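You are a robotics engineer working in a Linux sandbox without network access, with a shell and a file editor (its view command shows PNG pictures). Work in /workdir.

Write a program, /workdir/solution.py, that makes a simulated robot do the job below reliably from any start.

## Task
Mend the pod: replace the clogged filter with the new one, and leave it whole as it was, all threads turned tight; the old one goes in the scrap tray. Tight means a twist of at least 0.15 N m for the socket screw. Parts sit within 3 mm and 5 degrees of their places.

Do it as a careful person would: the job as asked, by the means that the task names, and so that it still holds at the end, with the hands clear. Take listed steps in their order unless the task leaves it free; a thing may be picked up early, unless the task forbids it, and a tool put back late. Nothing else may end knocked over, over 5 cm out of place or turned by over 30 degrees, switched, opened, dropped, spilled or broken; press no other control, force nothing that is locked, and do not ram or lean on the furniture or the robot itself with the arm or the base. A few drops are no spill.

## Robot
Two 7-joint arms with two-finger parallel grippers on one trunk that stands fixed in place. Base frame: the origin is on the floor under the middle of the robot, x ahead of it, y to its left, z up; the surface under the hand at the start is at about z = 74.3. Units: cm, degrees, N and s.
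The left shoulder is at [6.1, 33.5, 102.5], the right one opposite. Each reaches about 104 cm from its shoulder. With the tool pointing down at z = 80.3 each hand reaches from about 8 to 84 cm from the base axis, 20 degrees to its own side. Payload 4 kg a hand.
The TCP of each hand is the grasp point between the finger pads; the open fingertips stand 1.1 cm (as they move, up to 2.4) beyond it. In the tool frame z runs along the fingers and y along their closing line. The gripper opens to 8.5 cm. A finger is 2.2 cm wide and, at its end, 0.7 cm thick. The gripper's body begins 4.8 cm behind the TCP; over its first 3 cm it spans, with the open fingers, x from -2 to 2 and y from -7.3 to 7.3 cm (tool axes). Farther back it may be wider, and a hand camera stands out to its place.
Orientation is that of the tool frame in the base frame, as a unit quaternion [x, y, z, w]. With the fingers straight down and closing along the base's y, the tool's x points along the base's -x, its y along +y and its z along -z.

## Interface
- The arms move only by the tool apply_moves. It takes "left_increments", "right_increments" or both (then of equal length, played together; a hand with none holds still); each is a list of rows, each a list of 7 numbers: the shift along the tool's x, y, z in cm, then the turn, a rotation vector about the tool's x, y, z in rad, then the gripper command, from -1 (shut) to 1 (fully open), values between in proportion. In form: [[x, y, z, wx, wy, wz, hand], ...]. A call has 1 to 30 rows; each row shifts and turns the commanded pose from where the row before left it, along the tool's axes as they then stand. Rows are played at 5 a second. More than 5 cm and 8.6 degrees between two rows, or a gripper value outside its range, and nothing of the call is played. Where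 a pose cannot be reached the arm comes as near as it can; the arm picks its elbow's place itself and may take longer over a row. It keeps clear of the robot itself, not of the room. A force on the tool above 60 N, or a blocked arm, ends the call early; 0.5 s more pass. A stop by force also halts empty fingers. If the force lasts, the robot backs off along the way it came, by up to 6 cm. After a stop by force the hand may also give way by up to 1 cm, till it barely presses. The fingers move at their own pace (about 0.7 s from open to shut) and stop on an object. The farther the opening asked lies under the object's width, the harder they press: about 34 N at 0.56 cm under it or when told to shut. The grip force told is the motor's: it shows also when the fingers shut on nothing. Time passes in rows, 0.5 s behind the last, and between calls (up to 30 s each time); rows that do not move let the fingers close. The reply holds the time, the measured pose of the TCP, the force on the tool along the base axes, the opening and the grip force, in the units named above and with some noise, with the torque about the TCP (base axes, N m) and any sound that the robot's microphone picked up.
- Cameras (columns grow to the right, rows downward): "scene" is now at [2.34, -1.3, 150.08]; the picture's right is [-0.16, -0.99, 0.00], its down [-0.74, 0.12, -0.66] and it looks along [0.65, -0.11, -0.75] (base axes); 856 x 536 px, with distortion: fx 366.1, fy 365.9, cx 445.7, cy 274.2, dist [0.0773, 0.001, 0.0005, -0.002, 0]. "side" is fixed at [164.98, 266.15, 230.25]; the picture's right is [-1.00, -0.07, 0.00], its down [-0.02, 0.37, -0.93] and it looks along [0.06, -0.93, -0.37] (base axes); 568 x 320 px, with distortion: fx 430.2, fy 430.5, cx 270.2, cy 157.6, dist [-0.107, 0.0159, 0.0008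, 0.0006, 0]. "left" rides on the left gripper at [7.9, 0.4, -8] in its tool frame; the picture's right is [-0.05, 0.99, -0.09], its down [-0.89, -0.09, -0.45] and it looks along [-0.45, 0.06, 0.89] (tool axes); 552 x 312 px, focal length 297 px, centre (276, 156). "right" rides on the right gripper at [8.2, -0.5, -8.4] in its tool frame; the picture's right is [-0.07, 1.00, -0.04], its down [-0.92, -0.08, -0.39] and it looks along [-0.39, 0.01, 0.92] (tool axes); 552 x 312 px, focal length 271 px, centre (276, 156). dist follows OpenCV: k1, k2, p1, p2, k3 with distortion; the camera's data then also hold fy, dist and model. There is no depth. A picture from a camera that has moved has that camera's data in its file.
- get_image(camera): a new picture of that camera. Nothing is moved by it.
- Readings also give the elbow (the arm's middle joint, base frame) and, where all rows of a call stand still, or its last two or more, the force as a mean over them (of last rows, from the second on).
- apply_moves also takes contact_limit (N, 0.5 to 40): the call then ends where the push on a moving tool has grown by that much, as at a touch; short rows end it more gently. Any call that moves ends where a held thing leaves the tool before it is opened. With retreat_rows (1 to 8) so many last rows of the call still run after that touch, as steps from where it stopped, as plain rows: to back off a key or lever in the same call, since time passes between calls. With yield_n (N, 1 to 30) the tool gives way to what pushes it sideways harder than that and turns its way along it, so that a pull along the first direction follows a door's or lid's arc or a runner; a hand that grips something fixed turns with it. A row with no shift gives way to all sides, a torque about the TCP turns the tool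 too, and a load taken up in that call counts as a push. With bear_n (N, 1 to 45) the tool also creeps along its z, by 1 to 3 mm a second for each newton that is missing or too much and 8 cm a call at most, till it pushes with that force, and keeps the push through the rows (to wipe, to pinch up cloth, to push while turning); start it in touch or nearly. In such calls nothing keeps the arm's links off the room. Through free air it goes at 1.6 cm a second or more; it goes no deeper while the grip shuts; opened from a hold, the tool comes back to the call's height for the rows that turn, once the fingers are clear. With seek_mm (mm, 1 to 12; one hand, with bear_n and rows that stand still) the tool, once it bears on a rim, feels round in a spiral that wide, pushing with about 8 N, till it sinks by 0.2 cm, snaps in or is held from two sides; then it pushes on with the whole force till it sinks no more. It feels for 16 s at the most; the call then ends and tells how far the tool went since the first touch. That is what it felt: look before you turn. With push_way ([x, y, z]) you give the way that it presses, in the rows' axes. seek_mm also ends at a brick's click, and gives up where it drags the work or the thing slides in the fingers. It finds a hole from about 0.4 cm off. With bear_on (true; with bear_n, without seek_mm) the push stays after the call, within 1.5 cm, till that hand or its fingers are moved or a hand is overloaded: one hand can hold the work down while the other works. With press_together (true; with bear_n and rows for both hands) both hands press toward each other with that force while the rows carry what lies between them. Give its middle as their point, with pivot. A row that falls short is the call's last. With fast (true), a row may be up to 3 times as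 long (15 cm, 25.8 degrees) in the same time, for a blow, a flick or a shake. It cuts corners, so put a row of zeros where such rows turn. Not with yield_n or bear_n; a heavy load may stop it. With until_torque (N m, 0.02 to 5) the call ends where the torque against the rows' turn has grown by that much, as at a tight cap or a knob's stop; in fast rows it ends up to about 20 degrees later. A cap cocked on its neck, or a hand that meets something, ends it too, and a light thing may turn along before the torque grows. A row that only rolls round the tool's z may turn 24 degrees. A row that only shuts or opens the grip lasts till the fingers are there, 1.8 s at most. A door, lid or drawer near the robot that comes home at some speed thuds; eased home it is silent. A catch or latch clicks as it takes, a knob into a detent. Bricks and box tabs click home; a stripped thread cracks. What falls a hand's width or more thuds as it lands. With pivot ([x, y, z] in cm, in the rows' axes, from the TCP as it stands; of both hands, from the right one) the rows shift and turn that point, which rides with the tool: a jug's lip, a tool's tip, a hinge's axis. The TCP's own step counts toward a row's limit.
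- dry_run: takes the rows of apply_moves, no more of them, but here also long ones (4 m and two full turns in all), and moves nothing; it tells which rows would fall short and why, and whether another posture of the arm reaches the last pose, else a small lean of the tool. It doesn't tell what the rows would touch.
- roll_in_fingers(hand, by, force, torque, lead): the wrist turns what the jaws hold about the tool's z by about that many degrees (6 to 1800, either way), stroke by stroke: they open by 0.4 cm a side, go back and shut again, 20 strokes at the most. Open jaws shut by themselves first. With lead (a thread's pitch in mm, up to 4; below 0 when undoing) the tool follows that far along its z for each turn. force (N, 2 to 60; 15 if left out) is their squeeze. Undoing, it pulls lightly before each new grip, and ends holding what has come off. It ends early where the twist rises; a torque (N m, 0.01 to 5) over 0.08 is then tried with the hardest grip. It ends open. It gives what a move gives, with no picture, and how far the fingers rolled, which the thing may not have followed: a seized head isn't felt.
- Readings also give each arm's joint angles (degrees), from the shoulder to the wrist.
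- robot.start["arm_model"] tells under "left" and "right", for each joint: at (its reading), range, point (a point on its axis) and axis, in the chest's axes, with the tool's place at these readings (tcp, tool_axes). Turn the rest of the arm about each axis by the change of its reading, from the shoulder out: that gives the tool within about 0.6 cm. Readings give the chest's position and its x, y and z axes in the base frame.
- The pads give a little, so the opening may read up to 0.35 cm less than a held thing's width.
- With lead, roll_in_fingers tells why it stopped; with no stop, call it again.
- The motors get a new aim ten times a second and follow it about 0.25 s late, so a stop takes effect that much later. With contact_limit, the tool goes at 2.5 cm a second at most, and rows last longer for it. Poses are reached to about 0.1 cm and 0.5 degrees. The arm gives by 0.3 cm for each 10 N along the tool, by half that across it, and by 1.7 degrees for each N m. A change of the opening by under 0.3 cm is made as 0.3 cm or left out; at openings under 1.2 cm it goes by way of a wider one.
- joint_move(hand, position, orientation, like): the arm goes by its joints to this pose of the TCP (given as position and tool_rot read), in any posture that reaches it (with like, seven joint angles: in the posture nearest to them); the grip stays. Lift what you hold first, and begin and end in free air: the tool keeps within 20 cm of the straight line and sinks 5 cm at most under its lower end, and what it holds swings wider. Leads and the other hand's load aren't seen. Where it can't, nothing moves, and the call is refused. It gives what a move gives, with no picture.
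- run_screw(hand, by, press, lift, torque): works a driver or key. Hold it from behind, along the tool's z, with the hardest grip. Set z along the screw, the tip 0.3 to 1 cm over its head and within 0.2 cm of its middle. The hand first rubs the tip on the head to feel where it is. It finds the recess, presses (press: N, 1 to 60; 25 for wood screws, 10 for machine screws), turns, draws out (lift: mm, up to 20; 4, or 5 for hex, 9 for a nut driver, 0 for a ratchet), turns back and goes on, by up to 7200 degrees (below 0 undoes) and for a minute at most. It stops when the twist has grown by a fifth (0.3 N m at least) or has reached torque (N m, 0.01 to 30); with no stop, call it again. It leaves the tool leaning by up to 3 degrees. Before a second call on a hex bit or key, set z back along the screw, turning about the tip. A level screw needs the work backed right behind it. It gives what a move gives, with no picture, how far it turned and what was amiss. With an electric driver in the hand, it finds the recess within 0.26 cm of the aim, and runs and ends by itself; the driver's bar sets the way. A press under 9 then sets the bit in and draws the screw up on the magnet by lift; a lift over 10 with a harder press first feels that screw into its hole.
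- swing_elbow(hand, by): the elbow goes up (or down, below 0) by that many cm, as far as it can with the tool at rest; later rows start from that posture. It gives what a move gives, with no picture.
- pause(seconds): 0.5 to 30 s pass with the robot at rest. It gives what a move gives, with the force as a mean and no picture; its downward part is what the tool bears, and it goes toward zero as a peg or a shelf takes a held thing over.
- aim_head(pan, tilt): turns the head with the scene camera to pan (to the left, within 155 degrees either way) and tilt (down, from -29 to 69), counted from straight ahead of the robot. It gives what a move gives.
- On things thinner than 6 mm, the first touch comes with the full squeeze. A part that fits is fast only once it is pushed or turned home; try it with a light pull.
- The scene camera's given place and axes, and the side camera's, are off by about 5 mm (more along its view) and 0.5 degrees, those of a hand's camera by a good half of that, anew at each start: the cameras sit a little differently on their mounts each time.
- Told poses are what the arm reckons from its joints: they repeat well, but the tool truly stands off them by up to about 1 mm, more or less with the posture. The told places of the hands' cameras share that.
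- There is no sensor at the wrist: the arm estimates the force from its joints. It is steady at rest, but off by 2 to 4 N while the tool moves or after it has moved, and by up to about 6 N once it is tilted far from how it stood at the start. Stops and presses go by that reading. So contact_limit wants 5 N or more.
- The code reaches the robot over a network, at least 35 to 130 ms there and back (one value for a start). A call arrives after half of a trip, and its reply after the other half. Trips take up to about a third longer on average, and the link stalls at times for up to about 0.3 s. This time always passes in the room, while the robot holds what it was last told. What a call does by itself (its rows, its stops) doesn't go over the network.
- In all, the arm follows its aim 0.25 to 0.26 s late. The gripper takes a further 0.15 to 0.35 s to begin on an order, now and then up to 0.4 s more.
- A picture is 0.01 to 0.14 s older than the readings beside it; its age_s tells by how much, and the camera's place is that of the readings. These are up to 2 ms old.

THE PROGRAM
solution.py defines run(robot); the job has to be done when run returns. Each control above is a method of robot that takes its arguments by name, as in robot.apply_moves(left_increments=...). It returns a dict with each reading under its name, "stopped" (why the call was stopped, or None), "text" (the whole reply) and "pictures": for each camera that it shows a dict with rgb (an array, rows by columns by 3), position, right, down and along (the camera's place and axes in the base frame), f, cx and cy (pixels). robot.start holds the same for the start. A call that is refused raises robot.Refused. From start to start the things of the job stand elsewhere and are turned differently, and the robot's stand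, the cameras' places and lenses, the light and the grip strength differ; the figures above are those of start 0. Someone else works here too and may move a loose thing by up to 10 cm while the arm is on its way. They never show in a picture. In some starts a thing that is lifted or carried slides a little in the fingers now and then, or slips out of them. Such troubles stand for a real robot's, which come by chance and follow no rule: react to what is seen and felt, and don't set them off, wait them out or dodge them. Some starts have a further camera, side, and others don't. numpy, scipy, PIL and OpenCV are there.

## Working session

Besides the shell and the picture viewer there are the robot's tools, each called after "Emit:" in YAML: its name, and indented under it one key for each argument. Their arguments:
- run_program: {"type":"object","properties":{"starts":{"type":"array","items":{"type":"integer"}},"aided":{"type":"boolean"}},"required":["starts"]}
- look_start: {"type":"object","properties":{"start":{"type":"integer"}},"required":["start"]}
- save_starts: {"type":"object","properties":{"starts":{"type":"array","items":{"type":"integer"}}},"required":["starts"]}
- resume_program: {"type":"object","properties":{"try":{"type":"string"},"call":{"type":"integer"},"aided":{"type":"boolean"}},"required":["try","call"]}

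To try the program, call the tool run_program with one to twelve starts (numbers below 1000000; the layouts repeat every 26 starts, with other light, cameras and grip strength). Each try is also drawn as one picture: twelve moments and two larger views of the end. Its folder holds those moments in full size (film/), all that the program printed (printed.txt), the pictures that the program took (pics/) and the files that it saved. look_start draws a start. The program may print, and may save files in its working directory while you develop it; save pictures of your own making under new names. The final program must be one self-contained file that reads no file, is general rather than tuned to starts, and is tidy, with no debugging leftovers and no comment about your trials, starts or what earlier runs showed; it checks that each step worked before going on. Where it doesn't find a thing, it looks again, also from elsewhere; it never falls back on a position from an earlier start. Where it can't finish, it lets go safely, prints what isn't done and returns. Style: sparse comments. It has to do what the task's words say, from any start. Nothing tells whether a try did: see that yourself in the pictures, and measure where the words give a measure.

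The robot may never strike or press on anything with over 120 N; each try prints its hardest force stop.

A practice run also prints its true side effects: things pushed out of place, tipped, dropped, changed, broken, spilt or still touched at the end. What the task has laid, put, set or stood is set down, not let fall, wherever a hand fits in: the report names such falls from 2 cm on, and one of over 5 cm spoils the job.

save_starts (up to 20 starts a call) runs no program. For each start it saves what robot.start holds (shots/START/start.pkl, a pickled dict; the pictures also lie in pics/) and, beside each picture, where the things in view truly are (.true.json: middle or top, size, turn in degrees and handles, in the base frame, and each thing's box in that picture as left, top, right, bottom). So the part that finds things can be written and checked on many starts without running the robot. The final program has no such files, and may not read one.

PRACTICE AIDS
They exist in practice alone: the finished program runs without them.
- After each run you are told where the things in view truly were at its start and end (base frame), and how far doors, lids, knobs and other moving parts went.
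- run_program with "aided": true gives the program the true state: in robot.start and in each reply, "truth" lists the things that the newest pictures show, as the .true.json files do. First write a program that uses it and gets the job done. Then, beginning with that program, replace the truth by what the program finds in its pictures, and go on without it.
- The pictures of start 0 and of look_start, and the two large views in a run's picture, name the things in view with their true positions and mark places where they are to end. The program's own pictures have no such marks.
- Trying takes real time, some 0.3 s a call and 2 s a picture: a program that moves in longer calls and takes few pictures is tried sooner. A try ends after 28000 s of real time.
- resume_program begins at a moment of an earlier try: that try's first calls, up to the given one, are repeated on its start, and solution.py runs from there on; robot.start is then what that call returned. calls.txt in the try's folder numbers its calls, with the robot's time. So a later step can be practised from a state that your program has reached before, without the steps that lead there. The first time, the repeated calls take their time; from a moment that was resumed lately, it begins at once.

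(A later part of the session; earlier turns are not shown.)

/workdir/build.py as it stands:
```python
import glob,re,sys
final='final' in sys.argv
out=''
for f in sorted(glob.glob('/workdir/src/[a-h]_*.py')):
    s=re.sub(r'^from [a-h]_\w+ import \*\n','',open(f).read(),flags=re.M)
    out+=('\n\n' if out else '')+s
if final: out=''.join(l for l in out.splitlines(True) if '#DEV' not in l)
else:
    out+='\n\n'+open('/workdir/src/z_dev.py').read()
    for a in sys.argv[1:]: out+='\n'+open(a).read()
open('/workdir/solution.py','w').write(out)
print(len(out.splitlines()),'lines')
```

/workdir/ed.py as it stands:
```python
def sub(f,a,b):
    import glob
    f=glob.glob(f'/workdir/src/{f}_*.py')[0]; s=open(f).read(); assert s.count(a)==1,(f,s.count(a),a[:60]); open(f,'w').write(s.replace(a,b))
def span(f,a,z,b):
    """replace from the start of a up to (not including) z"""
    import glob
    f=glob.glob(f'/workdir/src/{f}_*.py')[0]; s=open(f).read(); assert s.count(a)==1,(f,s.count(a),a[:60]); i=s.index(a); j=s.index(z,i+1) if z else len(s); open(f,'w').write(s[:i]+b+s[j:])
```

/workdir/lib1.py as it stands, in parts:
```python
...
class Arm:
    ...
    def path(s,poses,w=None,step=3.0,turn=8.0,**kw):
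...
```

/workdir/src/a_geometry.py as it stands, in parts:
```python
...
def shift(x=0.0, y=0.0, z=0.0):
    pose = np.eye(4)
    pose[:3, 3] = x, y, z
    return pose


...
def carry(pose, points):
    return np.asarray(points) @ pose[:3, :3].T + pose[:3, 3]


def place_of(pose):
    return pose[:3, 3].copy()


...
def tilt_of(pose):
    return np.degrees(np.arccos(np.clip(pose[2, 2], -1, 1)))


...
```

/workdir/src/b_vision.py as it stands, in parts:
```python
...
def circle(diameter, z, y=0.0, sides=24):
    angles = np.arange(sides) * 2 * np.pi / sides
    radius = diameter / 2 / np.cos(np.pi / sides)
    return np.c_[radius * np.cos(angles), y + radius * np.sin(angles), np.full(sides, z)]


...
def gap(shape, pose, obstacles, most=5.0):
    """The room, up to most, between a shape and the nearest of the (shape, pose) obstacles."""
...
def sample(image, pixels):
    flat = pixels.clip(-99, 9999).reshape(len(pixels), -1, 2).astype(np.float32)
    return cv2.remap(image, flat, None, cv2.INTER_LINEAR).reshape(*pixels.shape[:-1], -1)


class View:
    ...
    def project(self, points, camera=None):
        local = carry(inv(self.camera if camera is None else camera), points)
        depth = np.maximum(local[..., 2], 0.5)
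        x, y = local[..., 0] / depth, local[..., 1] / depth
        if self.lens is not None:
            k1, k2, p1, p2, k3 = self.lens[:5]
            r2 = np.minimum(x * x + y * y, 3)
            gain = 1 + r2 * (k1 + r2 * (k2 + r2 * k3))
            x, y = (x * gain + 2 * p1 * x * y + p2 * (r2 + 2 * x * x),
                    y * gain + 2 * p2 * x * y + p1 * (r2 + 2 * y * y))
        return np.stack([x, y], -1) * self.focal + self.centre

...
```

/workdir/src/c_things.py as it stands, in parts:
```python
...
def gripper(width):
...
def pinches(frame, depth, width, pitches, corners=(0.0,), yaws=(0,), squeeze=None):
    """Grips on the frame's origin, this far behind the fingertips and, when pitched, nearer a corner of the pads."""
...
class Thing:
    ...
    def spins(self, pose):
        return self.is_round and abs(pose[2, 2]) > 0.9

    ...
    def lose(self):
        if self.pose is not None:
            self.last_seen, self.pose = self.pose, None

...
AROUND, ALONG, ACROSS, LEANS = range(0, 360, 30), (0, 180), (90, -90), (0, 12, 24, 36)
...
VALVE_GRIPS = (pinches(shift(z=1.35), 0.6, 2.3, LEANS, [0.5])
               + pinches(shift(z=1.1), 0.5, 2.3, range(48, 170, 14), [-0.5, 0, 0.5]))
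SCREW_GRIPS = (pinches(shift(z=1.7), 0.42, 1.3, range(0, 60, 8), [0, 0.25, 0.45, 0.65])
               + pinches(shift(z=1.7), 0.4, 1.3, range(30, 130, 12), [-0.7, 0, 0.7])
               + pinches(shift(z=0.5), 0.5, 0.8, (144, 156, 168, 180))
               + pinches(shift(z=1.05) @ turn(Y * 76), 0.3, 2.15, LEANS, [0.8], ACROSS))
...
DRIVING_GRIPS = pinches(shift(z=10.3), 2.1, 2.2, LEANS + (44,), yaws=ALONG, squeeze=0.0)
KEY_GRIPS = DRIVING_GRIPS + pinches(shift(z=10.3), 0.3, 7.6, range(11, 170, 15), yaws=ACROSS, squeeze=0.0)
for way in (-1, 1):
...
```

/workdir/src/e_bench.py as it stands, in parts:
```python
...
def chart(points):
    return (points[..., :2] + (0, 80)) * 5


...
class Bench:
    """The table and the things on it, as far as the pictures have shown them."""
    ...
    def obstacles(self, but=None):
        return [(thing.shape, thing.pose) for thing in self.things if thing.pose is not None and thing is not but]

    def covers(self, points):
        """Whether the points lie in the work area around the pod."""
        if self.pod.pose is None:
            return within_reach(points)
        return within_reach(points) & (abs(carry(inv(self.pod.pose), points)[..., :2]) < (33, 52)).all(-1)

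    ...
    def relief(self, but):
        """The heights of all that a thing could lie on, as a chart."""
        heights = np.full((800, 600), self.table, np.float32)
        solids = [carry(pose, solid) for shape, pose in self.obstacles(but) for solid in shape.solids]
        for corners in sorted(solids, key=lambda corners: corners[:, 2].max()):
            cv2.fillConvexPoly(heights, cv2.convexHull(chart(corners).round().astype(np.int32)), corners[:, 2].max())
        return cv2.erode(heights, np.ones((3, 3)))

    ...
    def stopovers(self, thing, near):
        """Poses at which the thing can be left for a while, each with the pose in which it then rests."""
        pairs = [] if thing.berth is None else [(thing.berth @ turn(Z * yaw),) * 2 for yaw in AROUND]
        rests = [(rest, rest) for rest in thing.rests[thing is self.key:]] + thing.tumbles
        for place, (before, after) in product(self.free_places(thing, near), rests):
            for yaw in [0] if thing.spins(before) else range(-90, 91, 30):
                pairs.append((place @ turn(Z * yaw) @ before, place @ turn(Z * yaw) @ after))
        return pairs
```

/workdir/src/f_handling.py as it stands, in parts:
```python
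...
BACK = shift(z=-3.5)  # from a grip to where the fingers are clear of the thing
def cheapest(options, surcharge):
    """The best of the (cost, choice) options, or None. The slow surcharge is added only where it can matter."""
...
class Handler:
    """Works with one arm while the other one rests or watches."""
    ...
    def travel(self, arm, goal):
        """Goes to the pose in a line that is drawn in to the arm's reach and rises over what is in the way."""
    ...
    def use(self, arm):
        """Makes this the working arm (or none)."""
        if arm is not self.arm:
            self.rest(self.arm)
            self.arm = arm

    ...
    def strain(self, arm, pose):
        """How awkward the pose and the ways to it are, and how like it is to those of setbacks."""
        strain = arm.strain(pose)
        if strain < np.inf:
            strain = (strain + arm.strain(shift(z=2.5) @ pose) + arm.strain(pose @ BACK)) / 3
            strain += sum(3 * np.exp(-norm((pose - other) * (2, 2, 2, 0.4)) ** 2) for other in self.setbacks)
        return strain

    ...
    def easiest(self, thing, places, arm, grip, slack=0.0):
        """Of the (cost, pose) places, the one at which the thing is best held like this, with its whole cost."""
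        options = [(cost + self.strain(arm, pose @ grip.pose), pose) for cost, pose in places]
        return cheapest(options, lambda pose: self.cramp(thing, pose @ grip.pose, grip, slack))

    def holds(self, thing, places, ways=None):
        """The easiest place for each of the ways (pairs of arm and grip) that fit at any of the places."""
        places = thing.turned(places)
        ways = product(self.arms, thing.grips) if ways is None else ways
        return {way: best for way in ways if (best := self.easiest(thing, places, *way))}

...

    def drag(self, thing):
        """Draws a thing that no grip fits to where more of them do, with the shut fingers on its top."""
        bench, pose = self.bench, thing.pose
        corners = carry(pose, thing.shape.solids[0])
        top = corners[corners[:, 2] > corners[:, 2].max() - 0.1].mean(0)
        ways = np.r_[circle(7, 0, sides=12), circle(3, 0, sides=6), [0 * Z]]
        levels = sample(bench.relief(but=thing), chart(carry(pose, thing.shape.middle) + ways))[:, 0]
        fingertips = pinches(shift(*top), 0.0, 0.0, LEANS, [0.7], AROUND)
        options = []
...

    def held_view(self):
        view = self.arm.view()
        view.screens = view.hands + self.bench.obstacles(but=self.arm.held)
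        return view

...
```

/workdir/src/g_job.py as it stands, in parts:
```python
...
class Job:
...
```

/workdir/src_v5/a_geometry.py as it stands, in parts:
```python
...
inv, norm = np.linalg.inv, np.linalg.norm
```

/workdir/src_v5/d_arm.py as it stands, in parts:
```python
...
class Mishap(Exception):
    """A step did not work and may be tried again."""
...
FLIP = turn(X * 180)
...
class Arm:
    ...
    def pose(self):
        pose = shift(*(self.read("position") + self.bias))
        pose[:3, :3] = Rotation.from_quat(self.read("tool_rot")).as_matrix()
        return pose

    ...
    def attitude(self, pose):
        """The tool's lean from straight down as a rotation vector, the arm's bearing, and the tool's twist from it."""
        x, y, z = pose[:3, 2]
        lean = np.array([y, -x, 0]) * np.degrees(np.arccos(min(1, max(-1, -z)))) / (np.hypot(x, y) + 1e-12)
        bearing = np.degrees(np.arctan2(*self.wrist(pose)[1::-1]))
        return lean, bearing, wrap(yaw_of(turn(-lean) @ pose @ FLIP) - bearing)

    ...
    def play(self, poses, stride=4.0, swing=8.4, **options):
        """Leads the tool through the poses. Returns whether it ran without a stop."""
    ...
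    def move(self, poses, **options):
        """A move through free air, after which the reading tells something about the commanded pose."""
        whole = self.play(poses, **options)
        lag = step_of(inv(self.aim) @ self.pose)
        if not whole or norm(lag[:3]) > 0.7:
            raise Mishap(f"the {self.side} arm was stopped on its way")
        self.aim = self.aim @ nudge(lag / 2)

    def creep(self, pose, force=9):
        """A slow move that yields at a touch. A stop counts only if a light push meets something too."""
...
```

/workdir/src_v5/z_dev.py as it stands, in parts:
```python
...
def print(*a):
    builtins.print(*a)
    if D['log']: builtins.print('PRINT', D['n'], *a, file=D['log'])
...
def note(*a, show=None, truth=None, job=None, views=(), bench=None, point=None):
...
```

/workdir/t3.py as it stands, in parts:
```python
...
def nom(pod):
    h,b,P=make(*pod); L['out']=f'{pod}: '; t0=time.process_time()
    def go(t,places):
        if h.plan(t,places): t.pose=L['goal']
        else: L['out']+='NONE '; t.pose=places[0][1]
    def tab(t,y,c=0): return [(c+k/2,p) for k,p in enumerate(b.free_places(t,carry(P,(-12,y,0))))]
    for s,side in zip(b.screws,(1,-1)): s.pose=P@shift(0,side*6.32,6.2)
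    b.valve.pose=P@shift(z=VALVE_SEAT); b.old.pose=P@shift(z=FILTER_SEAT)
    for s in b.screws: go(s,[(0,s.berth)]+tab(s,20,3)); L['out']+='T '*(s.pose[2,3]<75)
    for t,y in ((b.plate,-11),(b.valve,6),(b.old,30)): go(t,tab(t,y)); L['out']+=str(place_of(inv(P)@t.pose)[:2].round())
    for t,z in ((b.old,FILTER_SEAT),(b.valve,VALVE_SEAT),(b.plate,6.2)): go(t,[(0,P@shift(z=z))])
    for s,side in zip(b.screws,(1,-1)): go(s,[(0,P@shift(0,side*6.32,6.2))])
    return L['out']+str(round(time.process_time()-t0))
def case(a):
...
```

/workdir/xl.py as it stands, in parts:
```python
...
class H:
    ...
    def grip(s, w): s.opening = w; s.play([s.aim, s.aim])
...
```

```bash
cd /workdir && cat > e4.py <<'EOF'
from ed import *
sub('f','        strain = arm.strain(pose)\n','        strain = arm.strain(pose) if pose[2, 2] < -0.5 else np.inf\n')
EOF
python3 e4.py; sed -i "s/'T '\*(s.pose\[2,3\]<75)/'T '*int(s.pose[2,3]<75)/" t3.py; export OMP_NUM_THREADS=1; timeout 250 python3 t3.py nom | sed 's/:t0//g; s/\.//g'; timeout 300 python3 t3.py key 16
```

```text
(699, -27, -10): l8>8 r0>0 T r12>12 [-18 -13]l12>12 [-11   5]l12>12 [-11  29]l12>12 l12>12 r12>12 l8>8 r0>0 9
(706, -92, -8): r24>24 r8>8 T r0>0 [-17 -11]r0>0 [-11   6]r0>0 [-20  23]r0>0 r0>0 r0>0 r24>24 r8>8 8
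(715, -12, -12): r24>24 r8>8 T r0>0 [-17 -12]r0>0 [-11   6]r12>12 [-22  28]r12>12 r0>0 r0>0 r24>24 r8>8 7
(72, 3, 0): l8>8 l24>24 l12>12 [-18 -11]l12>12 [-12   5]l12>12 [-12  29]l12>12 l12>12 l12>12 l8>8 l24>24 7
(71, 137, 10): l0>0 l8>8 l0>0 [-17 -11]l0>0 [-12   6]l0>0 [-12  31]l0>0 l0>0 l0>0 l0>0 l8>8 8
(68, 164, 147): l0>0 l0>0 l0>0 [-17 -10]l0>0 [-13   7]l0>0 [-13  30]l0>0 l0>0 l0>0 l0>0 l0>0 8
(72, 10, 15): l0>0 l16>16 l12>12 [-17 -10]l12>12 [-13   6]l0>0 [-13  30]l0>0 l12>12 l12>12 l0>0 l16>16 7
(712, 265, 14): l0>0 l0>0 l0>0 [-18 -10]l0>0 [-12   7]l0>0 [-12  29]l0>0 l0>0 l0>0 l0>0 l0>0 7
(64, 23, 9): l0>0 l0>0 l0>0 [-18 -10]l0>0 [-11   7]l0>0 [-12  29]l0>0 l0>0 l0>0 l0>0 l0>0 9
(72, 30, 15): l0>0 l0>0 l0>0 [-17 -10]l0>0 [-13   6]l0>0 [-13  30]l0>0 l0>0 l0>0 l0>0 l0>0 7
(72, 28, -10): l8>8 l8>8 l0>0 [-18 -11]l0>0 [-11   6]l0>0 [-11  30]l0>0 l0>0 l0>0 l8>8 l8>8 7
0 71,26 [ 9 15] y83 t135 g0.4: drag4 l19>30:t86 l45>41:t0 1s
1 71,14 [-13  23] y14 t86 g3.9: l0>0:t86 l45>41:t0 1s
2 71,26 [ 2 12] y-126 t135 g0.3: l26>26:t135 r19>30:t86 l45>41:t0 7s
3 71,26 [-11   3] y6 t135 g3.2: l34>15:t86 l45>41:t0 1s
4 72,10 [-11   9] y-2 t86 g0.8: l45>41:t0 0s
5 72,10 [11 17] y-96 t180 g0.7: l19>26:t135 l19>30:t86 l45>41:t0 7s
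6 71,14 [-13  28] y-177 t86 g3.7: l30>56:t0 0s
7 64,23 [ 8 24] y-99 t86 g3.1: l4>4:t86 l45>41:t0 1s
8 72,10 [-9 26] y-28 t86 g0.8: l0>0:t86 l45>41:t0 1s
9 72,3 [-7 15] y100 t180 g1.0: l19>26:t135 l34>15:t86 l45>41:t0 7s
10 72,10 [-9 27] y-126 t180 g2.8: l34>11:t135 l19>30:t86 l45>41:t0 7s
11 71,-9 [-11  25] y61 t86 g3.4: r30>56:t0 0s
12 68,16 [  7 -18] y15 t86 g0.1: l45>41:t0 0s
13 64,23 [ 7 26] y-86 t86 g1.2: l4>4:t86 l45>41:t0 1s
14 71,-9 [  5 -15] y53 t135 g1.0: r34>15:t86 r30>56:t0 0s
15 64,23 [-10  21] y-56 t86 g3.1: l30>56:t0 0s
```

```bash
cd /workdir && export OMP_NUM_THREADS=1; for n in plate screw new; do timeout 190 python3 t3.py $n 40 > t3_$n.txt; echo $n $(wc -l < t3_$n.txt) drags $(grep -c drag t3_$n.txt); grep -E "NONE|LOOP" t3_$n.txt; head -4 t3_$n.txt; done
```

```text
plate 40 drags 2
1 71,14 [ 10 -13] y162 t90 g0.2: drag4 drag4 drag4 drag4 drag4 drag4 drag4 drag4 LOOP 1s
23 70,-3 [ 7 16] y-175 t90 g1.6: drag4 drag4 drag4 drag4 drag4 drag4 drag4 drag4 LOOP 1s
0 71,26 [ -7 -17] y-174 t90 g1.7: l0>48:t42 l0>0:t0 1s
1 71,14 [ 10 -13] y162 t90 g0.2: drag4 drag4 drag4 drag4 drag4 drag4 drag4 drag4 LOOP 1s
2 71,26 [-13   7] y-16 t90 g5.0: l0>48:t42 l0>0:t0 1s
3 71,26 [-11  -4] y6 t90 g4.4: l0>48:t42 l0>0:t0 1s
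screw 15 drags 1
6 71,14 [-5  2] y-45 t180 g0.6: NONE 5s
0 71,26 [ -7 -16] y-174 t180 g2.5: l24>31:t125 l34>42:t0 l0>0:t0 24s
1 71,14 [ 10 -10] y162 t76 g1.7: l26>26:t76 r34>42:t0 l0>0:t0 24s
2 71,26 [-7 26] y-147 t76 g1.8: l50>1:t125 l34>42:t0 l0>0:t0 24s
3 71,26 [-8 25] y30 t76 g3.6: l46>30:t0 l0>0:t0 5s
new 40 drags 5
0 71,26 [ -7 -17] y-174 t180 g2.3: r45>45:t90 l45>45:t0 l0>0:t0 1s
1 71,14 [ 10 -13] y162 t90 g1.5: l30>30:t90 r45>45:t0 l0>0:t0 1s
2 71,26 [-7 11] y-147 t90 g0.4: drag4 l0>0:t90 l45>45:t0 l0>0:t0 3s
3 71,26 [-8 11] y30 t90 g1.8: l45>45:t0 l0>0:t0 0s
```

```bash
cd /workdir && cat > e5.py <<'EOF'
from ed import *
span('f','    def drag(self','    def held_view','''    def slides(self, thing):
        """The level shifts that the thing is free for, each with how much easier it would then be to get at."""
        bench, shape, pose = self.bench, thing.shape, thing.pose
        ways = np.concatenate([circle(2 * length, 0, sides=12) for length in (1.5, 4, 12)] + [[0 * Z]])
        ways = ways @ bench.pod.pose[:3, :3].T
        levels = sample(bench.relief(but=thing), chart(carry(pose, shape.middle) + ways))[:, 0]
        for way in ways[(levels == levels[-1]) & bench.covers(place_of(pose) + 1.5 * ways)]:
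            rooms = [bench.room(shape, shift(*k * way) @ pose, thing) for k in np.linspace(0, 1, 6)]
            if min(rooms) > rooms[0] - 0.15:
                end = shift(*way) @ pose
                room = gap(shape, end, bench.obstacles(but=thing))
                yield 3 * min(len(self.holds(thing, [(0, end)])), 4) + room - 0.2 * way[0] - 0.15 * norm(way), way

    def drag(self, thing):
        """Draws a thing that no grip fits to a better place, with the shut fingers on its top."""
        corners, middle = carry(thing.pose, thing.shape.corners), carry(thing.pose, thing.shape.middle)
        corners = corners[norm((corners - middle)[:, :2], axis=1) < 1.5 + thing.shape.size / 4]
        top = corners[corners[:, 2] > corners[:, 2].max() - 0.1].mean(0)
        touches = [grip.pose for grip in pinches(shift(*top), 0.0, 0.0, LEANS, [0.7], AROUND)]
        options = [(self.strain(arm, touch) + self.strain(arm, shift(*way) @ touch) - gain, (arm, touch, way))
                   for (gain, way), arm, touch in product(self.slides(thing), self.arms, touches)]
        thing.lose()

        def blocked(choice):
            poses = [shift(*k * choice[2]) @ choice[1] for k in np.linspace(0, 1, 5)]
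            return np.inf if any(self.bench.room(gripper(0.0), pose) < 0 for pose in poses) else 0

        best = cheapest(options, blocked)
        if best is None:
            raise Mishap(f"no hand gets at the {thing.name}")
        arm, touch, way = best[1]
        note("drag", thing.name, way, arm.side, arm.attitude(touch))  #DEV
        self.setbacks.append(touch)
        self.use(arm)
        arm.opening = 0.0
        self.travel(arm, touch @ BACK)
        arm.creep(shift(z=0.4) @ touch)
        arm.play([shift(*k * way - 0.25 * Z) @ touch for k in (0, 1)], stride=0.4)
        arm.move([arm.aim @ BACK], stride=1.5)
        thing.last_seen = shift(*way) @ thing.last_seen

''')
EOF
python3 e5.py; export OMP_NUM_THREADS=1; timeout 200 python3 t3.py plate 120 > t3_plate.txt; grep -E "drag|NONE|LOOP" t3_plate.txt; python3 t3.py screw 6 7;  timeout 300 python3 t3.py valve 12 60 > t3_valve.txt; grep -E "NONE|LOOP" t3_valve.txt; wc -l t3_*.txt
```

```text
1 71,14 [ 10 -13] y162 t90 g0.2: drag12 r24>52:t42 l0>0:t0 1s
23 70,-3 [ 7 16] y-175 t90 g1.6: drag2 drag0 drag0 drag0 drag0 drag0 drag0 drag0 LOOP 2s
48 71,-9 [8 3] y10 t90 g0.9: drag12 r12>49:t42 r0>0:t0 1s
59 71,26 [  7 -14] y-44 t90 g0.0: drag12 r24>52:t42 l0>0:t0 1s
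63 71,14 [ 11 -11] y2 t90 g0.3: drag12 l36>57:t42 l0>0:t0 1s
73 71,26 [-6 -8] y175 t90 g0.2: drag12 l0>48:t42 l0>0:t0 2s
75 68,16 [  9 -10] y151 t90 g0.3: drag12 r24>52:t42 l0>0:t0 1s
78 72,10 [  8 -10] y153 t90 g0.1: drag2 drag12 r24>52:t42 l0>0:t0 1s
82 72,10 [  7 -10] y173 t90 g1.1: drag12 l24>52:t42 l12>12:t0 1s
94 70,-3 [9 0] y8 t90 g1.2: drag12 r12>49:t42 r12>12:t0 1s
112 71,-9 [ 7 11] y-174 t90 g1.0: drag12 r24>52:t42 r0>0:t0 1s
6 71,14 [-5  2] y-45 t180 g0.6: drag12 l24>31:t125 r34>42:t0 l0>0:t0 28s
42 70,-3 [10  9] y103 t49 g1.6: drag2 drag0 drag0 drag0 drag0 drag0 drag0 drag0 LOOP 21s
51 72,3 [-6 -9] y-100 t125 g1.0: drag0 drag0 drag0 drag0 drag0 drag0 drag0 drag0 LOOP 6s
58 71,14 [ 8 -9] y-105 t49 g2.2: drag0 drag0 drag0 drag0 drag0 drag0 drag0 drag0 LOOP 3s
   40 t3_new.txt
  120 t3_plate.txt
   15 t3_screw.txt
   48 t3_valve.txt
  223 total
```

```bash
cd /workdir && cat > e6.py <<'EOF'
from ed import *
sub('e','for yaw in [0] if thing.spins(before) else range(-90, 91, 30):','for yaw in [0] if thing.spins(before) else (0, 30, -30, 60, -60, 90, -90, 135, -135, 180):')
span('f','    def slides(self','    def drag','''    def slides(self, thing):
        """The level shifts that the thing is free for, each with how much easier it would then be to get at."""
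        bench, shape, pose = self.bench, thing.shape, thing.pose
        ways = np.concatenate([circle(2 * length, 0, sides=12) for length in (1.5, 4, 8, 14)])
        ways = ways @ bench.pod.pose[:3, :3].T
        level, *levels = sample(bench.relief(but=thing), chart(carry(pose, shape.middle) + np.r_[[0 * Z], ways]))[:, 0]
        yield -10, 0 * Z
        for way in ways[(level == levels) & bench.covers(place_of(pose) + 1.5 * ways)]:
            rooms = [bench.room(shape, shift(*k * way) @ pose, thing) for k in np.linspace(0, 1, 6)]
            if min(rooms) > rooms[0] - 0.15:
                end = shift(*way) @ pose
                room = gap(shape, end, bench.obstacles(but=thing))
                yield 3 * min(len(self.holds(thing, [(0, end)])), 4) + room - 0.2 * way[0] - 0.3 * norm(way), way

''')
EOF
python3 e6.py; export OMP_NUM_THREADS=1; python3 t3.py plate 23 24; for k in 42 51 58; do python3 t3.py valve $k $((k+1)); done; python3 build.py; cat t_find.py | head -5; ls shots
```

```text
23 70,-3 [ 7 16] y-175 t90 g1.6: drag2 drag14 r36>57:t42 r12>12:t0 2s
42 70,-3 [10  9] y103 t49 g1.6: drag2 drag2 drag2 drag2 drag2 drag14 r13>13:t49 r37>12:t0 20s
51 72,3 [-6 -9] y-100 t125 g1.0: drag14 l21>14:t90 l28>13:t49 l37>12:t0 12s
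58 71,14 [ 8 -9] y-105 t49 g2.2: drag2 drag2 drag2 drag2 drag2 drag2 drag2 drag2 LOOP 3s
1859 lines
import dev
from dev import RUNS,load,tru,podpose,calib,toolpose,draw,sheet,time
import solution as S
from solution import *
out=[]; S.note=lambda *a,**k: out.append(fmt(a[2]) if a[0] in('spot','follow') else fmt(a[1:]))
0
1
10
11
12
13
14
15
2
3
4
5
6
7
8
9
```

```bash
cd /workdir && cat > e7.py <<'EOF'
from ed import *
sub('c','range(48, 170, 14), [-0.5, 0, 0.5]))','range(48, 170, 14), [-0.5, 0, 0.5])\n               + pinches(shift(z=2.2), 0.5, 0.58, range(0, 61, 12), [0.7]))')
sub('f','options = [(cost + self.strain(arm, pose @ grip.pose), pose) for cost, pose in places]','options = [(cost + 3 * (grip.width < 1) + self.strain(arm, pose @ grip.pose), pose) for cost, pose in places]')
EOF
python3 e7.py; export OMP_NUM_THREADS=1; python3 t3.py valve 50 60; cat > findonly.py <<'EOF'
_steps = Job.steps
Job.steps = lambda self: _steps(self)[:3]
EOF
cat > t11.py <<'EOF'
import sys; sys.path.insert(0,'src')
from e_bench import *
b=Bench()
for t in (b.key,b.plate,b.valve,b.new,b.screws[0]):
    bad=[(round(g.width,1),round(tilt_of(g.pose@FLIP)),round(float(r),2)) for g in t.grips if (r:=gap(gripper(g.width+0.3),g.pose,[(t.shape,np.eye(4))]))<0.05]
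    print(t.name,len(t.grips),sorted(set(bad)))
EOF
python3 t11.py; python3 build.py findonly.py
```

```text
50 71,26 [7 2] y170 t49 g1.1: l11>60:t0 0s
51 72,3 [-6 -9] y-100 t125 g1.0: drag14 l21>14:t90 l28>13:t49 l37>12:t0 19s
52 64,23 [10 -4] y-174 t49 g1.9: l11>60:t0 0s
53 72,10 [-9 10] y143 t90 g3.9: l0>41:t49 l37>12:t0 4s
54 72,-12 [ -1 -15] y28 t49 g0.9: r13>36:t0 0s
55 64,23 [  8 -10] y-97 t125 g2.2: drag2 l21>14:t90 r14>27:t49 l37>12:t0 26s
56 72,3 [-14  17] y81 t125 g5.0: l21>14:t90 l28>13:t49 l37>12:t0 18s
57 70,-3 [-10  -3] y81 t49 g3.2: r25>24:t0 1s
58 71,14 [ 8 -9] y-105 t49 g2.2: drag2 drag2 drag2 drag2 drag2 drag2 drag2 drag2 LOOP 3s
59 71,26 [  7 -14] y-44 t49 g1.4: l37>12:t0 0s
hex key 118 [(7.6, 146, -0.1), (7.6, 161, -0.92)]
suction plate 42 []
touch valve 72 [(0.6, 12, 0.03), (0.6, 24, 0.05), (0.6, 36, 0.03), (0.6, 48, 0.04)]
new filter 33 []
socket screw 133 [(0.8, 144, -0.03), (2.1, 77, 0.05), (2.1, 79, 0.05)]
1863 lines
```

Emit:
run_program:
  starts: [30,52,53,55,57,58,60,62,63,65,66,67]
  aided: true

```text
start 30: the program ran to its end; ended at 70 s after 30 calls; force stops 0; side effects: none; picture: runs/035_start30/film.png
truly, at the start (base frame, cm): new filter middle [53.7, 17.2, 75.6], turned 99.0 degrees; suction plate middle [67.8, 22.1, 81.9], turned -83.0 degrees; socket screw middle [67.0, 28.3, 80.8], turned -83.0 degrees; socket screw middle [68.6, 15.8, 80.8], turned -83.0 degrees; scrap tray top [83.6, -0.2, 74.5], turned -8.0 degrees; tee handle hex key middle [63.4, 52.3, 80.4], turned -83.0 degrees
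truly, at the end (base frame, cm): new filter middle [53.7, 17.2, 75.6], turned 99.0 degrees; suction plate middle [67.8, 22.1, 81.9], turned -83.0 degrees; socket screw middle [67.0, 28.3, 80.8], turned -83.0 degrees; socket screw middle [68.6, 15.8, 80.8], turned -83.0 degrees; scrap tray top [83.6, -0.2, 74.5], turned -8.0 degrees; tee handle hex key middle [63.4, 52.3, 80.4], turned -83.0 degrees
The pod is mended.
t 70.1 calls 30 cpu 9

start 52: the program ran to its end; ended at 75 s after 31 calls; force stops 0; side effects: none; picture: runs/035_start52/film.png
truly, at the start (base frame, cm): new filter middle [67.8, -27.1, 75.8], turned -43.0 degrees; suction plate middle [69.9, -2.7, 82.1], turned -100.0 degrees; socket screw middle [71.0, 3.5, 81.0], turned -100.0 degrees; socket screw middle [68.8, -8.9, 81.0], turned -100.0 degrees; scrap tray top [58.6, -19.1, 74.7], turned 148.0 degrees; tee handle hex key middle [74.6, 27.4, 80.6], turned -100.0 degrees; scrap tray middle [58.6, -19.1, 75.7], turned 148.0 degrees
truly, at the end (base frame, cm): new filter middle [67.8, -27.1, 75.8], turned -43.0 degrees; suction plate middle [69.9, -2.7, 82.1], turned -100.0 degrees; socket screw middle [68.8, -8.9, 81.0], turned -100.0 degrees; scrap tray top [58.6, -19.1, 74.7], turned 148.0 degrees
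The pod is mended.
t 75.0 calls 31 cpu 7

start 53: the program ran to its end; ended at 70 s after 30 calls; force stops 0; side effects: none; picture: runs/035_start53/film.png
truly, at the start (base frame, cm): new filter middle [59.8, 8.7, 75.5], turned -35.0 degrees; suction plate middle [67.3, 20.2, 81.9], turned -82.0 degrees; socket screw middle [66.5, 26.5, 80.8], turned -82.0 degrees; socket screw middle [68.2, 14.0, 80.8], turned -82.0 degrees; scrap tray top [65.8, -14.7, 74.4], turned -69.0 degrees; tee handle hex key middle [62.6, 50.4, 80.3], turned -82.0 degrees; scrap tray middle [65.8, -14.7, 75.6], turned -69.0 degrees
truly, at the end (base frame, cm): new filter middle [59.8, 8.7, 75.5], turned -35.0 degrees; suction plate middle [67.3, 20.2, 81.9], turned -82.0 degrees; socket screw middle [66.5, 26.5, 80.8], turned -82.0 degrees; socket screw middle [68.2, 14.0, 80.8], turned -82.0 degrees; scrap tray top [65.8, -14.7, 74.4], turned -69.0 degrees; tee handle hex key middle [62.6, 50.4, 80.3], turned -82.0 degrees
The pod is mended.
t 70.2 calls 30 cpu 8

start 55: the program ran to its end; ended at 75 s after 31 calls; force stops 0; side effects: none; picture: runs/035_start55/film.png
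truly, at the start (base frame, cm): new filter middle [69.1, -10.5, 75.7], turned -29.0 degrees; suction plate middle [66.4, 15.2, 82.1], turned -82.0 degrees; socket screw middle [65.6, 21.4, 81.0], turned -82.0 degrees; socket screw middle [67.2, 8.9, 81.0], turned -82.0 degrees; scrap tray top [56.5, -6.4, 74.6], turned -88.0 degrees; scrap tray middle [56.5, -6.4, 75.7], turned -88.0 degrees; tee handle hex key middle [61.9, 45.3, 80.5], turned -82.0 degrees
truly, at the end (base frame, cm): new filter middle [69.1, -10.5, 75.7], turned -29.0 degrees; suction plate middle [66.4, 15.2, 82.1], turned -82.0 degrees; socket screw middle [65.6, 21.4, 81.0], turned -82.0 degrees; socket screw middle [67.2, 8.9, 81.0], turned -82.0 degrees; scrap tray top [56.5, -6.4, 74.6], turned -88.0 degrees; tee handle hex key middle [61.9, 45.3, 80.5], turned -82.0 degrees
The pod is mended.
t 74.8 calls 31 cpu 8

start 57: the program ran to its end; ended at 69 s after 30 calls; force stops 0; side effects: none; picture: runs/035_start57/film.png
truly, at the start (base frame, cm): new filter middle [71.4, 29.8, 75.8], turned -138.0 degrees; suction plate middle [70.9, 13.7, 82.1], turned -80.0 degrees; socket screw middle [69.7, 19.9, 81.0], turned -80.0 degrees; socket screw middle [72.0, 7.5, 81.0], turned -80.0 degrees; scrap tray top [73.8, -19.4, 74.7], turned -95.0 degrees; tee handle hex key middle [65.0, 43.6, 80.6], turned -80.0 degrees; scrap tray middle [73.8, -19.4, 75.8], turned -95.0 degrees
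truly, at the end (base frame, cm): new filter middle [71.4, 29.8, 75.8], turned -138.0 degrees; suction plate middle [70.9, 13.7, 82.1], turned -80.0 degrees; scrap tray top [73.8, -19.4, 74.7], turned -95.0 degrees; tee handle hex key middle [65.0, 43.6, 80.6], turned -80.0 degrees
The pod is mended.
t 69.3 calls 30 cpu 10

start 58: the program ran to its end; ended at 75 s after 31 calls; force stops 0; side effects: none; picture: runs/035_start58/film.png
truly, at the start (base frame, cm): new filter middle [56.8, -0.8, 74.6], turned -176.0 degrees; suction plate middle [68.1, 23.9, 81.0], turned -87.0 degrees; socket screw middle [67.8, 30.2, 79.9], turned -87.0 degrees; socket screw middle [68.5, 17.6, 79.9], turned -87.0 degrees; scrap tray top [73.4, 2.1, 73.5], turned -81.0 degrees; tee handle hex key middle [65.9, 54.4, 79.4], turned -87.0 degrees; scrap tray middle [73.4, 2.1, 74.6], turned -81.0 degrees
truly, at the end (base frame, cm): new filter middle [56.8, -0.8, 74.6], turned -176.0 degrees; suction plate middle [68.1, 23.9, 81.0], turned -87.0 degrees; socket screw middle [67.8, 30.2, 79.9], turned -87.0 degrees; socket screw middle [68.5, 17.6, 79.9], turned -87.0 degrees; scrap tray top [73.4, 2.1, 73.5], turned -81.0 degrees; tee handle hex key middle [65.9, 54.4, 79.4], turned -87.0 degrees
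The pod is mended.
t 75.0 calls 31 cpu 8

start 60: the program ran to its end; ended at 69 s after 30 calls; force stops 0; side effects: none; picture: runs/035_start60/film.png
truly, at the start (base frame, cm): new filter middle [53.4, 16.5, 76.0], turned 65.0 degrees; touch valve middle [66.6, 20.6, 83.0], turned -88.0 degrees; suction plate middle [66.6, 20.6, 82.4], turned -88.0 degrees; socket screw middle [66.4, 26.9, 81.3], turned -88.0 degrees; socket screw middle [66.9, 14.3, 81.3], turned -88.0 degrees; scrap tray top [65.4, -2.0, 75.0], turned 47.0 degrees; tee handle hex key middle [65.1, 51.1, 80.8], turned -88.0 degrees; scrap tray middle [65.4, -2.0, 76.1], turned 47.0 degrees
truly, at the end (base frame, cm): new filter middle [53.4, 16.5, 76.0], turned 65.0 degrees; suction plate middle [66.6, 20.6, 82.4], turned -88.0 degrees; socket screw middle [66.4, 26.9, 81.3], turned -88.0 degrees; socket screw middle [66.9, 14.3, 81.3], turned -88.0 degrees; scrap tray top [65.4, -2.0, 75.0], turned 47.0 degrees; tee handle hex key middle [65.1, 51.1, 80.8], turned -88.0 degrees
The pod is mended.
t 68.7 calls 30 cpu 9

start 62: the program ran to its end; ended at 73 s after 30 calls; force stops 0; side effects: none; picture: runs/035_start62/film.png
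truly, at the start (base frame, cm): new filter middle [64.3, 1.4, 75.6], turned 146.0 degrees; suction plate middle [70.6, -9.2, 81.9], turned -98.0 degrees; socket screw middle [71.5, -3.0, 80.8], turned -98.0 degrees; socket screw middle [69.6, -15.5, 80.8], turned -98.0 degrees; scrap tray top [58.1, -42.1, 74.5], turned -119.0 degrees; scrap tray middle [58.1, -42.1, 75.6], turned -119.0 degrees; tee handle hex key middle [74.6, 21.0, 80.4], turned -98.0 degrees
truly, at the end (base frame, cm): new filter middle [64.3, 1.4, 75.6], turned 146.0 degrees; suction plate middle [70.6, -9.2, 81.9], turned -98.0 degrees; socket screw middle [71.5, -3.0, 80.8], turned -98.0 degrees; socket screw middle [69.6, -15.5, 80.8], turned -98.0 degrees; scrap tray top [58.1, -42.1, 74.5], turned -119.0 degrees; scrap tray middle [58.1, -42.1, 75.6], turned -119.0 degrees
The pod is mended.
t 72.8 calls 30 cpu 10

start 63: the program ran to its end; ended at 75 s after 32 calls; force stops 0; side effects: none; picture: runs/035_start63/film.png
truly, at the start (base frame, cm): suction plate middle [70.0, 16.6, 82.2], turned -84.0 degrees; socket screw middle [69.4, 22.9, 81.1], turned -84.0 degrees; socket screw middle [70.6, 10.3, 81.1], turned -84.0 degrees; scrap tray top [67.3, -16.3, 74.7], turned -66.0 degrees; tee handle hex key middle [66.5, 46.9, 80.6], turned -84.0 degrees; scrap tray middle [67.3, -16.3, 75.8], turned -66.0 degrees
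truly, at the end (base frame, cm): suction plate middle [70.0, 16.6, 82.2], turned -84.0 degrees; socket screw middle [70.6, 10.3, 81.1], turned -84.0 degrees; scrap tray top [67.3, -16.3, 74.7], turned -66.0 degrees; tee handle hex key middle [66.5, 46.9, 80.6], turned -84.0 degrees
The pod is mended.
t 74.7 calls 32 cpu 11

start 65: the program crashed; ended at 47 s after 16 calls; force stops 0; side effects: none; picture: runs/035_start65/film.png
truly, at the start (base frame, cm): new filter middle [81.6, 16.9, 76.1], turned 172.0 degrees; suction plate middle [71.2, 26.4, 82.5], turned -76.0 degrees; socket screw middle [69.7, 32.6, 81.4], turned -76.0 degrees; socket screw middle [72.7, 20.3, 81.4], turned -76.0 degrees; scrap tray top [56.5, 10.4, 75.1], turned -139.0 degrees; tee handle hex key middle [63.5, 55.9, 80.9], turned -76.0 degrees; scrap tray middle [56.5, 10.4, 76.2], turned -139.0 degrees
truly, at the end (base frame, cm): new filter middle [81.6, 16.9, 76.1], turned 172.0 degrees; touch valve middle [71.2, 26.4, 83.1], turned -76.0 degrees; suction plate middle [71.2, 26.4, 82.5], turned -76.0 degrees; socket screw middle [69.7, 32.6, 81.4], turned -76.0 degrees; socket screw middle [72.7, 20.3, 81.4], turned -76.0 degrees; scrap tray top [56.5, 10.4, 75.1], turned -139.0 degrees; tee handle hex key middle [63.5, 55.9, 80.9], turned -76.0 degrees
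Traceback (most recent call last):
  File "solution.py", line 1794, in run
    job.handler.persist(*steps[0][1:])
    ~~~~~~~~~~~~~~~~~~~^^^^^^^^^^^^^^^
  File "solution.py", line 1445, in persist
    return step(*arguments)
  File "solution.py", line 1672, in find_things
    bench.notice(view, thing)
    ~~~~~~~~~~~~^^^^^^^^^^^^^
  File "solution.py", line 886, in notice
    score, pose = self.spot(view, thing)
                  ~~~~~~~~~^^^^^^^^^^^^^
  File "solution.py", line 862, in spot
    blobs = [blob for level in (0.6, 1.0, 0.35) for blob in self.blobs(view, tinted > level)]
                                                            ~~~~~~~~~~^^^^^^^^^^^^^^^^^^^^^^
  File "solution.py", line 854, in blobs
    mask[tuple(pixels[~self.covers(view.on_level(pixels, self.table))].T[::-1])] = 0
                                   ~~~~~~~~~~~~~^^^^^^^^^^^^^^^^^^^^
  File "solution.py", line 192, in on_level
    flat = cv2.undistortPoints(flat[:, None], np.eye(3), np.asarray(self.lens, float))[:, 0]
           ~~~~~~~~~~~~~~~~~~~^^^^^^^^^^^^^^^^^^^^^^^^^^^^^^^^^^^^^^^^^^^^^^^^^^^^^^^^
cv2.error: OpenCV(4.12.0) /io/opencv/modules/calib3d/src/undistort.dispatch.cpp:347: error: (-215:Assertion failed) CV_IS_MAT(_src) && CV_IS_MAT(_dst) && (_src->rows == 1 || _src->cols == 1) && (_dst->rows == 1 || _dst->cols == 1) && _src->cols + _src->rows - 1 == _dst->rows + _dst->cols - 1 && (CV_MAT_TYPE(_src->type) == CV_32FC2 || CV_MAT_TYPE(_src->type) == CV_64FC2) && (CV_MAT_TYPE(_dst->type) == CV_32FC2 || CV_MAT_TYPE(_dst->type) == CV_64FC2) in function 'cvUndistortPointsInternal'

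start 66: the program ran to its end; ended at 74 s after 32 calls; force stops 0; side effects: none; picture: runs/035_start66/film.png
truly, at the start (base frame, cm): new filter middle [71.8, 25.8, 75.4], turned -16.0 degrees; suction plate middle [64.2, 23.2, 81.7], turned -81.0 degrees; socket screw middle [63.3, 29.5, 80.6], turned -81.0 degrees; socket screw middle [65.2, 17.0, 80.6], turned -81.0 degrees; scrap tray top [73.4, 0.7, 74.3], turned -122.0 degrees; tee handle hex key middle [59.2, 53.3, 80.2], turned -81.0 degrees
truly, at the end (base frame, cm): new filter middle [71.8, 25.8, 75.4], turned -16.0 degrees; suction plate middle [64.2, 23.2, 81.7], turned -81.0 degrees; socket screw middle [63.3, 29.5, 80.6], turned -81.0 degrees; socket screw middle [65.2, 17.0, 80.6], turned -81.0 degrees; scrap tray top [73.4, 0.7, 74.3], turned -122.0 degrees; tee handle hex key middle [59.2, 53.3, 80.2], turned -81.0 degrees
The pod is mended.
t 74.4 calls 32 cpu 10

start 67: the program ran to its end; ended at 68 s after 30 calls; force stops 0; side effects: none; picture: runs/035_start67/film.png
truly, at the start (base frame, cm): new filter middle [72.1, 47.3, 75.0], turned 167.0 degrees; suction plate middle [66.2, 27.3, 81.4], turned -83.0 degrees; socket screw middle [65.5, 33.6, 80.3], turned -83.0 degrees; socket screw middle [67.0, 21.0, 80.3], turned -83.0 degrees; scrap tray top [53.8, 11.8, 74.0], turned 71.0 degrees; tee handle hex key middle [62.1, 57.5, 79.8], turned -83.0 degrees; scrap tray middle [53.8, 11.8, 75.2], turned 71.0 degrees
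truly, at the end (base frame, cm): new filter middle [72.1, 47.3, 75.0], turned 167.0 degrees; suction plate middle [66.2, 27.3, 81.4], turned -83.0 degrees; socket screw middle [65.5, 33.6, 80.3], turned -83.0 degrees; socket screw middle [67.0, 21.0, 80.3], turned -83.0 degrees; scrap tray top [53.8, 11.8, 74.0], turned 71.0 degrees; tee handle hex key middle [62.1, 57.5, 79.8], turned -83.0 degrees
The pod is mended.
t 67.7 calls 30 cpu 11
```

```bash
cd /workdir && cat > e8.py <<'EOF'
from ed import *
sub('b','''        if self.lens is not None:
            flat = cv2''','''        if self.lens is not None and len(flat):
            flat = cv2''')
sub('c','range(11, 170, 15), yaws=ACROSS','range(11, 140, 15), yaws=ACROSS')
sub('c','pinches(shift(z=2.2), 0.5, 0.58','pinches(shift(z=2.3), 0.5, 0.58')
sub('c','(144, 156, 168, 180)','(150, 160, 170, 180)')
EOF
python3 e8.py; for d in runs/035_*; do echo -n "${d##*start}: "; grep -E " (spot|locate|follow|tray|PRINT)" $d/log.txt | sed -E 's/^[0-9]+ [0-9.]+ //; s/ (ERR|at) .*//; s/\[([0-9.-]+ )*([0-9.-]+)\]$/\2/; s/follow ([a-z ]+ [0-9.]+) .*/f\1/; s/tray .* ([0-9.]+)$/tray \1/; s/spot //; s/new filter/new/; s/hex //; s/0\././g' | tr '\n' '|'; echo; done
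```

```text
30: pod 3 .65|STEP find the tray and the new|key 3 .57|rack 6 [.37 .75 .76] #5|tray .98|new 6 .78|locate new 3002 0 .80|frack .79|frack .85|fkey .74|
52: pod 4 .63|STEP find the tray and the new|key 1 .45|rack 7 [.50 .73 .74] #5|tray .96|new 1 .60|locate new 3044 0 .79|frack .80|frack .90|fkey .64|
53: pod 3 .68|STEP find the tray and the new|key 1 .50|rack 3 [.25 .42 .78] #5|tray .97|new 4 .76|locate new 5529 0 .81|frack .86|frack .89|fkey .79|
55: pod 3 .62|STEP find the tray and the new|key 1 .53|rack 6 [.35 .37 .76] #5|tray .96|new 7 .74|locate new 1427 0 .81|frack .87|frack .87|fkey .74|
57: pod 3 .61|STEP find the tray and the new|key 1 .52|rack 2 [.25 .27 .77] #5|tray .96|new 6 .53|locate new 8474 0 .76|frack .86|frack .88|fkey .73|
58: pod 6 .57|STEP find the tray and the new|key 1 .55|rack 4 [.36 .76 .77] #5|tray .98|new 4 .70|locate new 1594 0 .79|frack .87|frack .89|fkey .80|
60: pod 6 .64|STEP find the tray and the new|key 1 .52|rack 4 [.42 .43 .76] #5|tray .97|new 8 .69|locate new 4585 0 .79|frack .83|frack .92|fkey .81|
62: pod 3 .58|STEP find the tray and the new|key 1 .50|rack 10 [.35 .37 .70] #5|tray .97|new 2 .75|locate new 7806 0 .81|frack .82|frack .89|fkey .76|
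63: pod 3 .63|STEP find the tray and the new|key 1 .48|rack 6 [.36 .37 .75] #5|tray .97|new 2 .10|new 7 .78|locate new 10990 0 .77|frack .89|frack .89|fkey .74|
65: pod 4 .62|STEP find the tray and the new|
66: pod 3 .60|STEP find the tray and the new|key 1 .52|rack 6 [.30 .34 .76] #5|tray .97|new 1 [] #6|new 8 .74|locate new 9255 0 .76|frack .88|frack .88|fkey .66|
67: pod 4 .63|STEP find the tray and the new|key 1 .56|rack 6 [.34 .42 .79] #5|tray .97|new 7 .70|locate new 8412 0 .80|frack .84|frack .88|fkey .75|
```

```bash
cd /workdir && cat > t12.py <<'EOF'
from t3 import *
_h=Handler.holds; n=[0]
def holds(self,t,p,w=None):
    r=_h(self,t,p,w)
    if n[0]<2: print(len(p),len(r),[(a.side,round(tilt_of(g.pose@FLIP)),g.width,round(v[0],1)) for (a,g),v in r.items()][:6])
    n[0]+=1; return r
Handler.holds=holds
_s=Handler.slides
def sl(self,t):
    r=list(_s(self,t)); print([(round(float(g)),*w[:2].round().astype(int).tolist()) for g,w in r]); raise SystemExit
Handler.slides=sl
print(case(('valve',58)))
EOF
python3 t12.py
```

```text
1 0 []
1 0 []
[(-10, 0, 0), (1, -1, -1)]
```

```bash
cd /workdir && cat > e9.py <<'EOF'
from ed import *
sub('f','''        level, *levels = sample(bench.relief(but=thing), chart(carry(pose, shape.middle) + np.r_[[0 * Z], ways]))[:, 0]''','''        levels = sample(bench.relief(but=thing), chart(carry(pose, shape.middle) + np.r_[[0 * Z], ways]))[:, 0]''')
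sub('f','(level == levels) &','(abs(levels[1:] - levels[0]) < 0.3) &')
EOF
python3 e9.py; export OMP_NUM_THREADS=1; for k in 42 51 58; do python3 t3.py valve $k $((k+1)); done; python3 t3.py plate 23 24; python3 t3.py screw 6 7; python3 build.py inject.py
```

```text
42 70,-3 [10  9] y103 t49 g1.6: r41>24:t0 0s
51 72,3 [-6 -9] y-100 t125 g1.0: drag4 r21>14:t90 r28>13:t49 r37>12:t0 26s
58 71,14 [ 8 -9] y-105 t49 g2.2: drag14 l30>24:t0 5s
23 70,-3 [ 7 16] y-175 t90 g1.6: drag2 drag14 r36>57:t42 r12>12:t0 2s
6 71,14 [-5  2] y-45 t180 g0.6: drag4 l30>25:t125 l34>42:t0 l0>0:t0 30s
1888 lines
```

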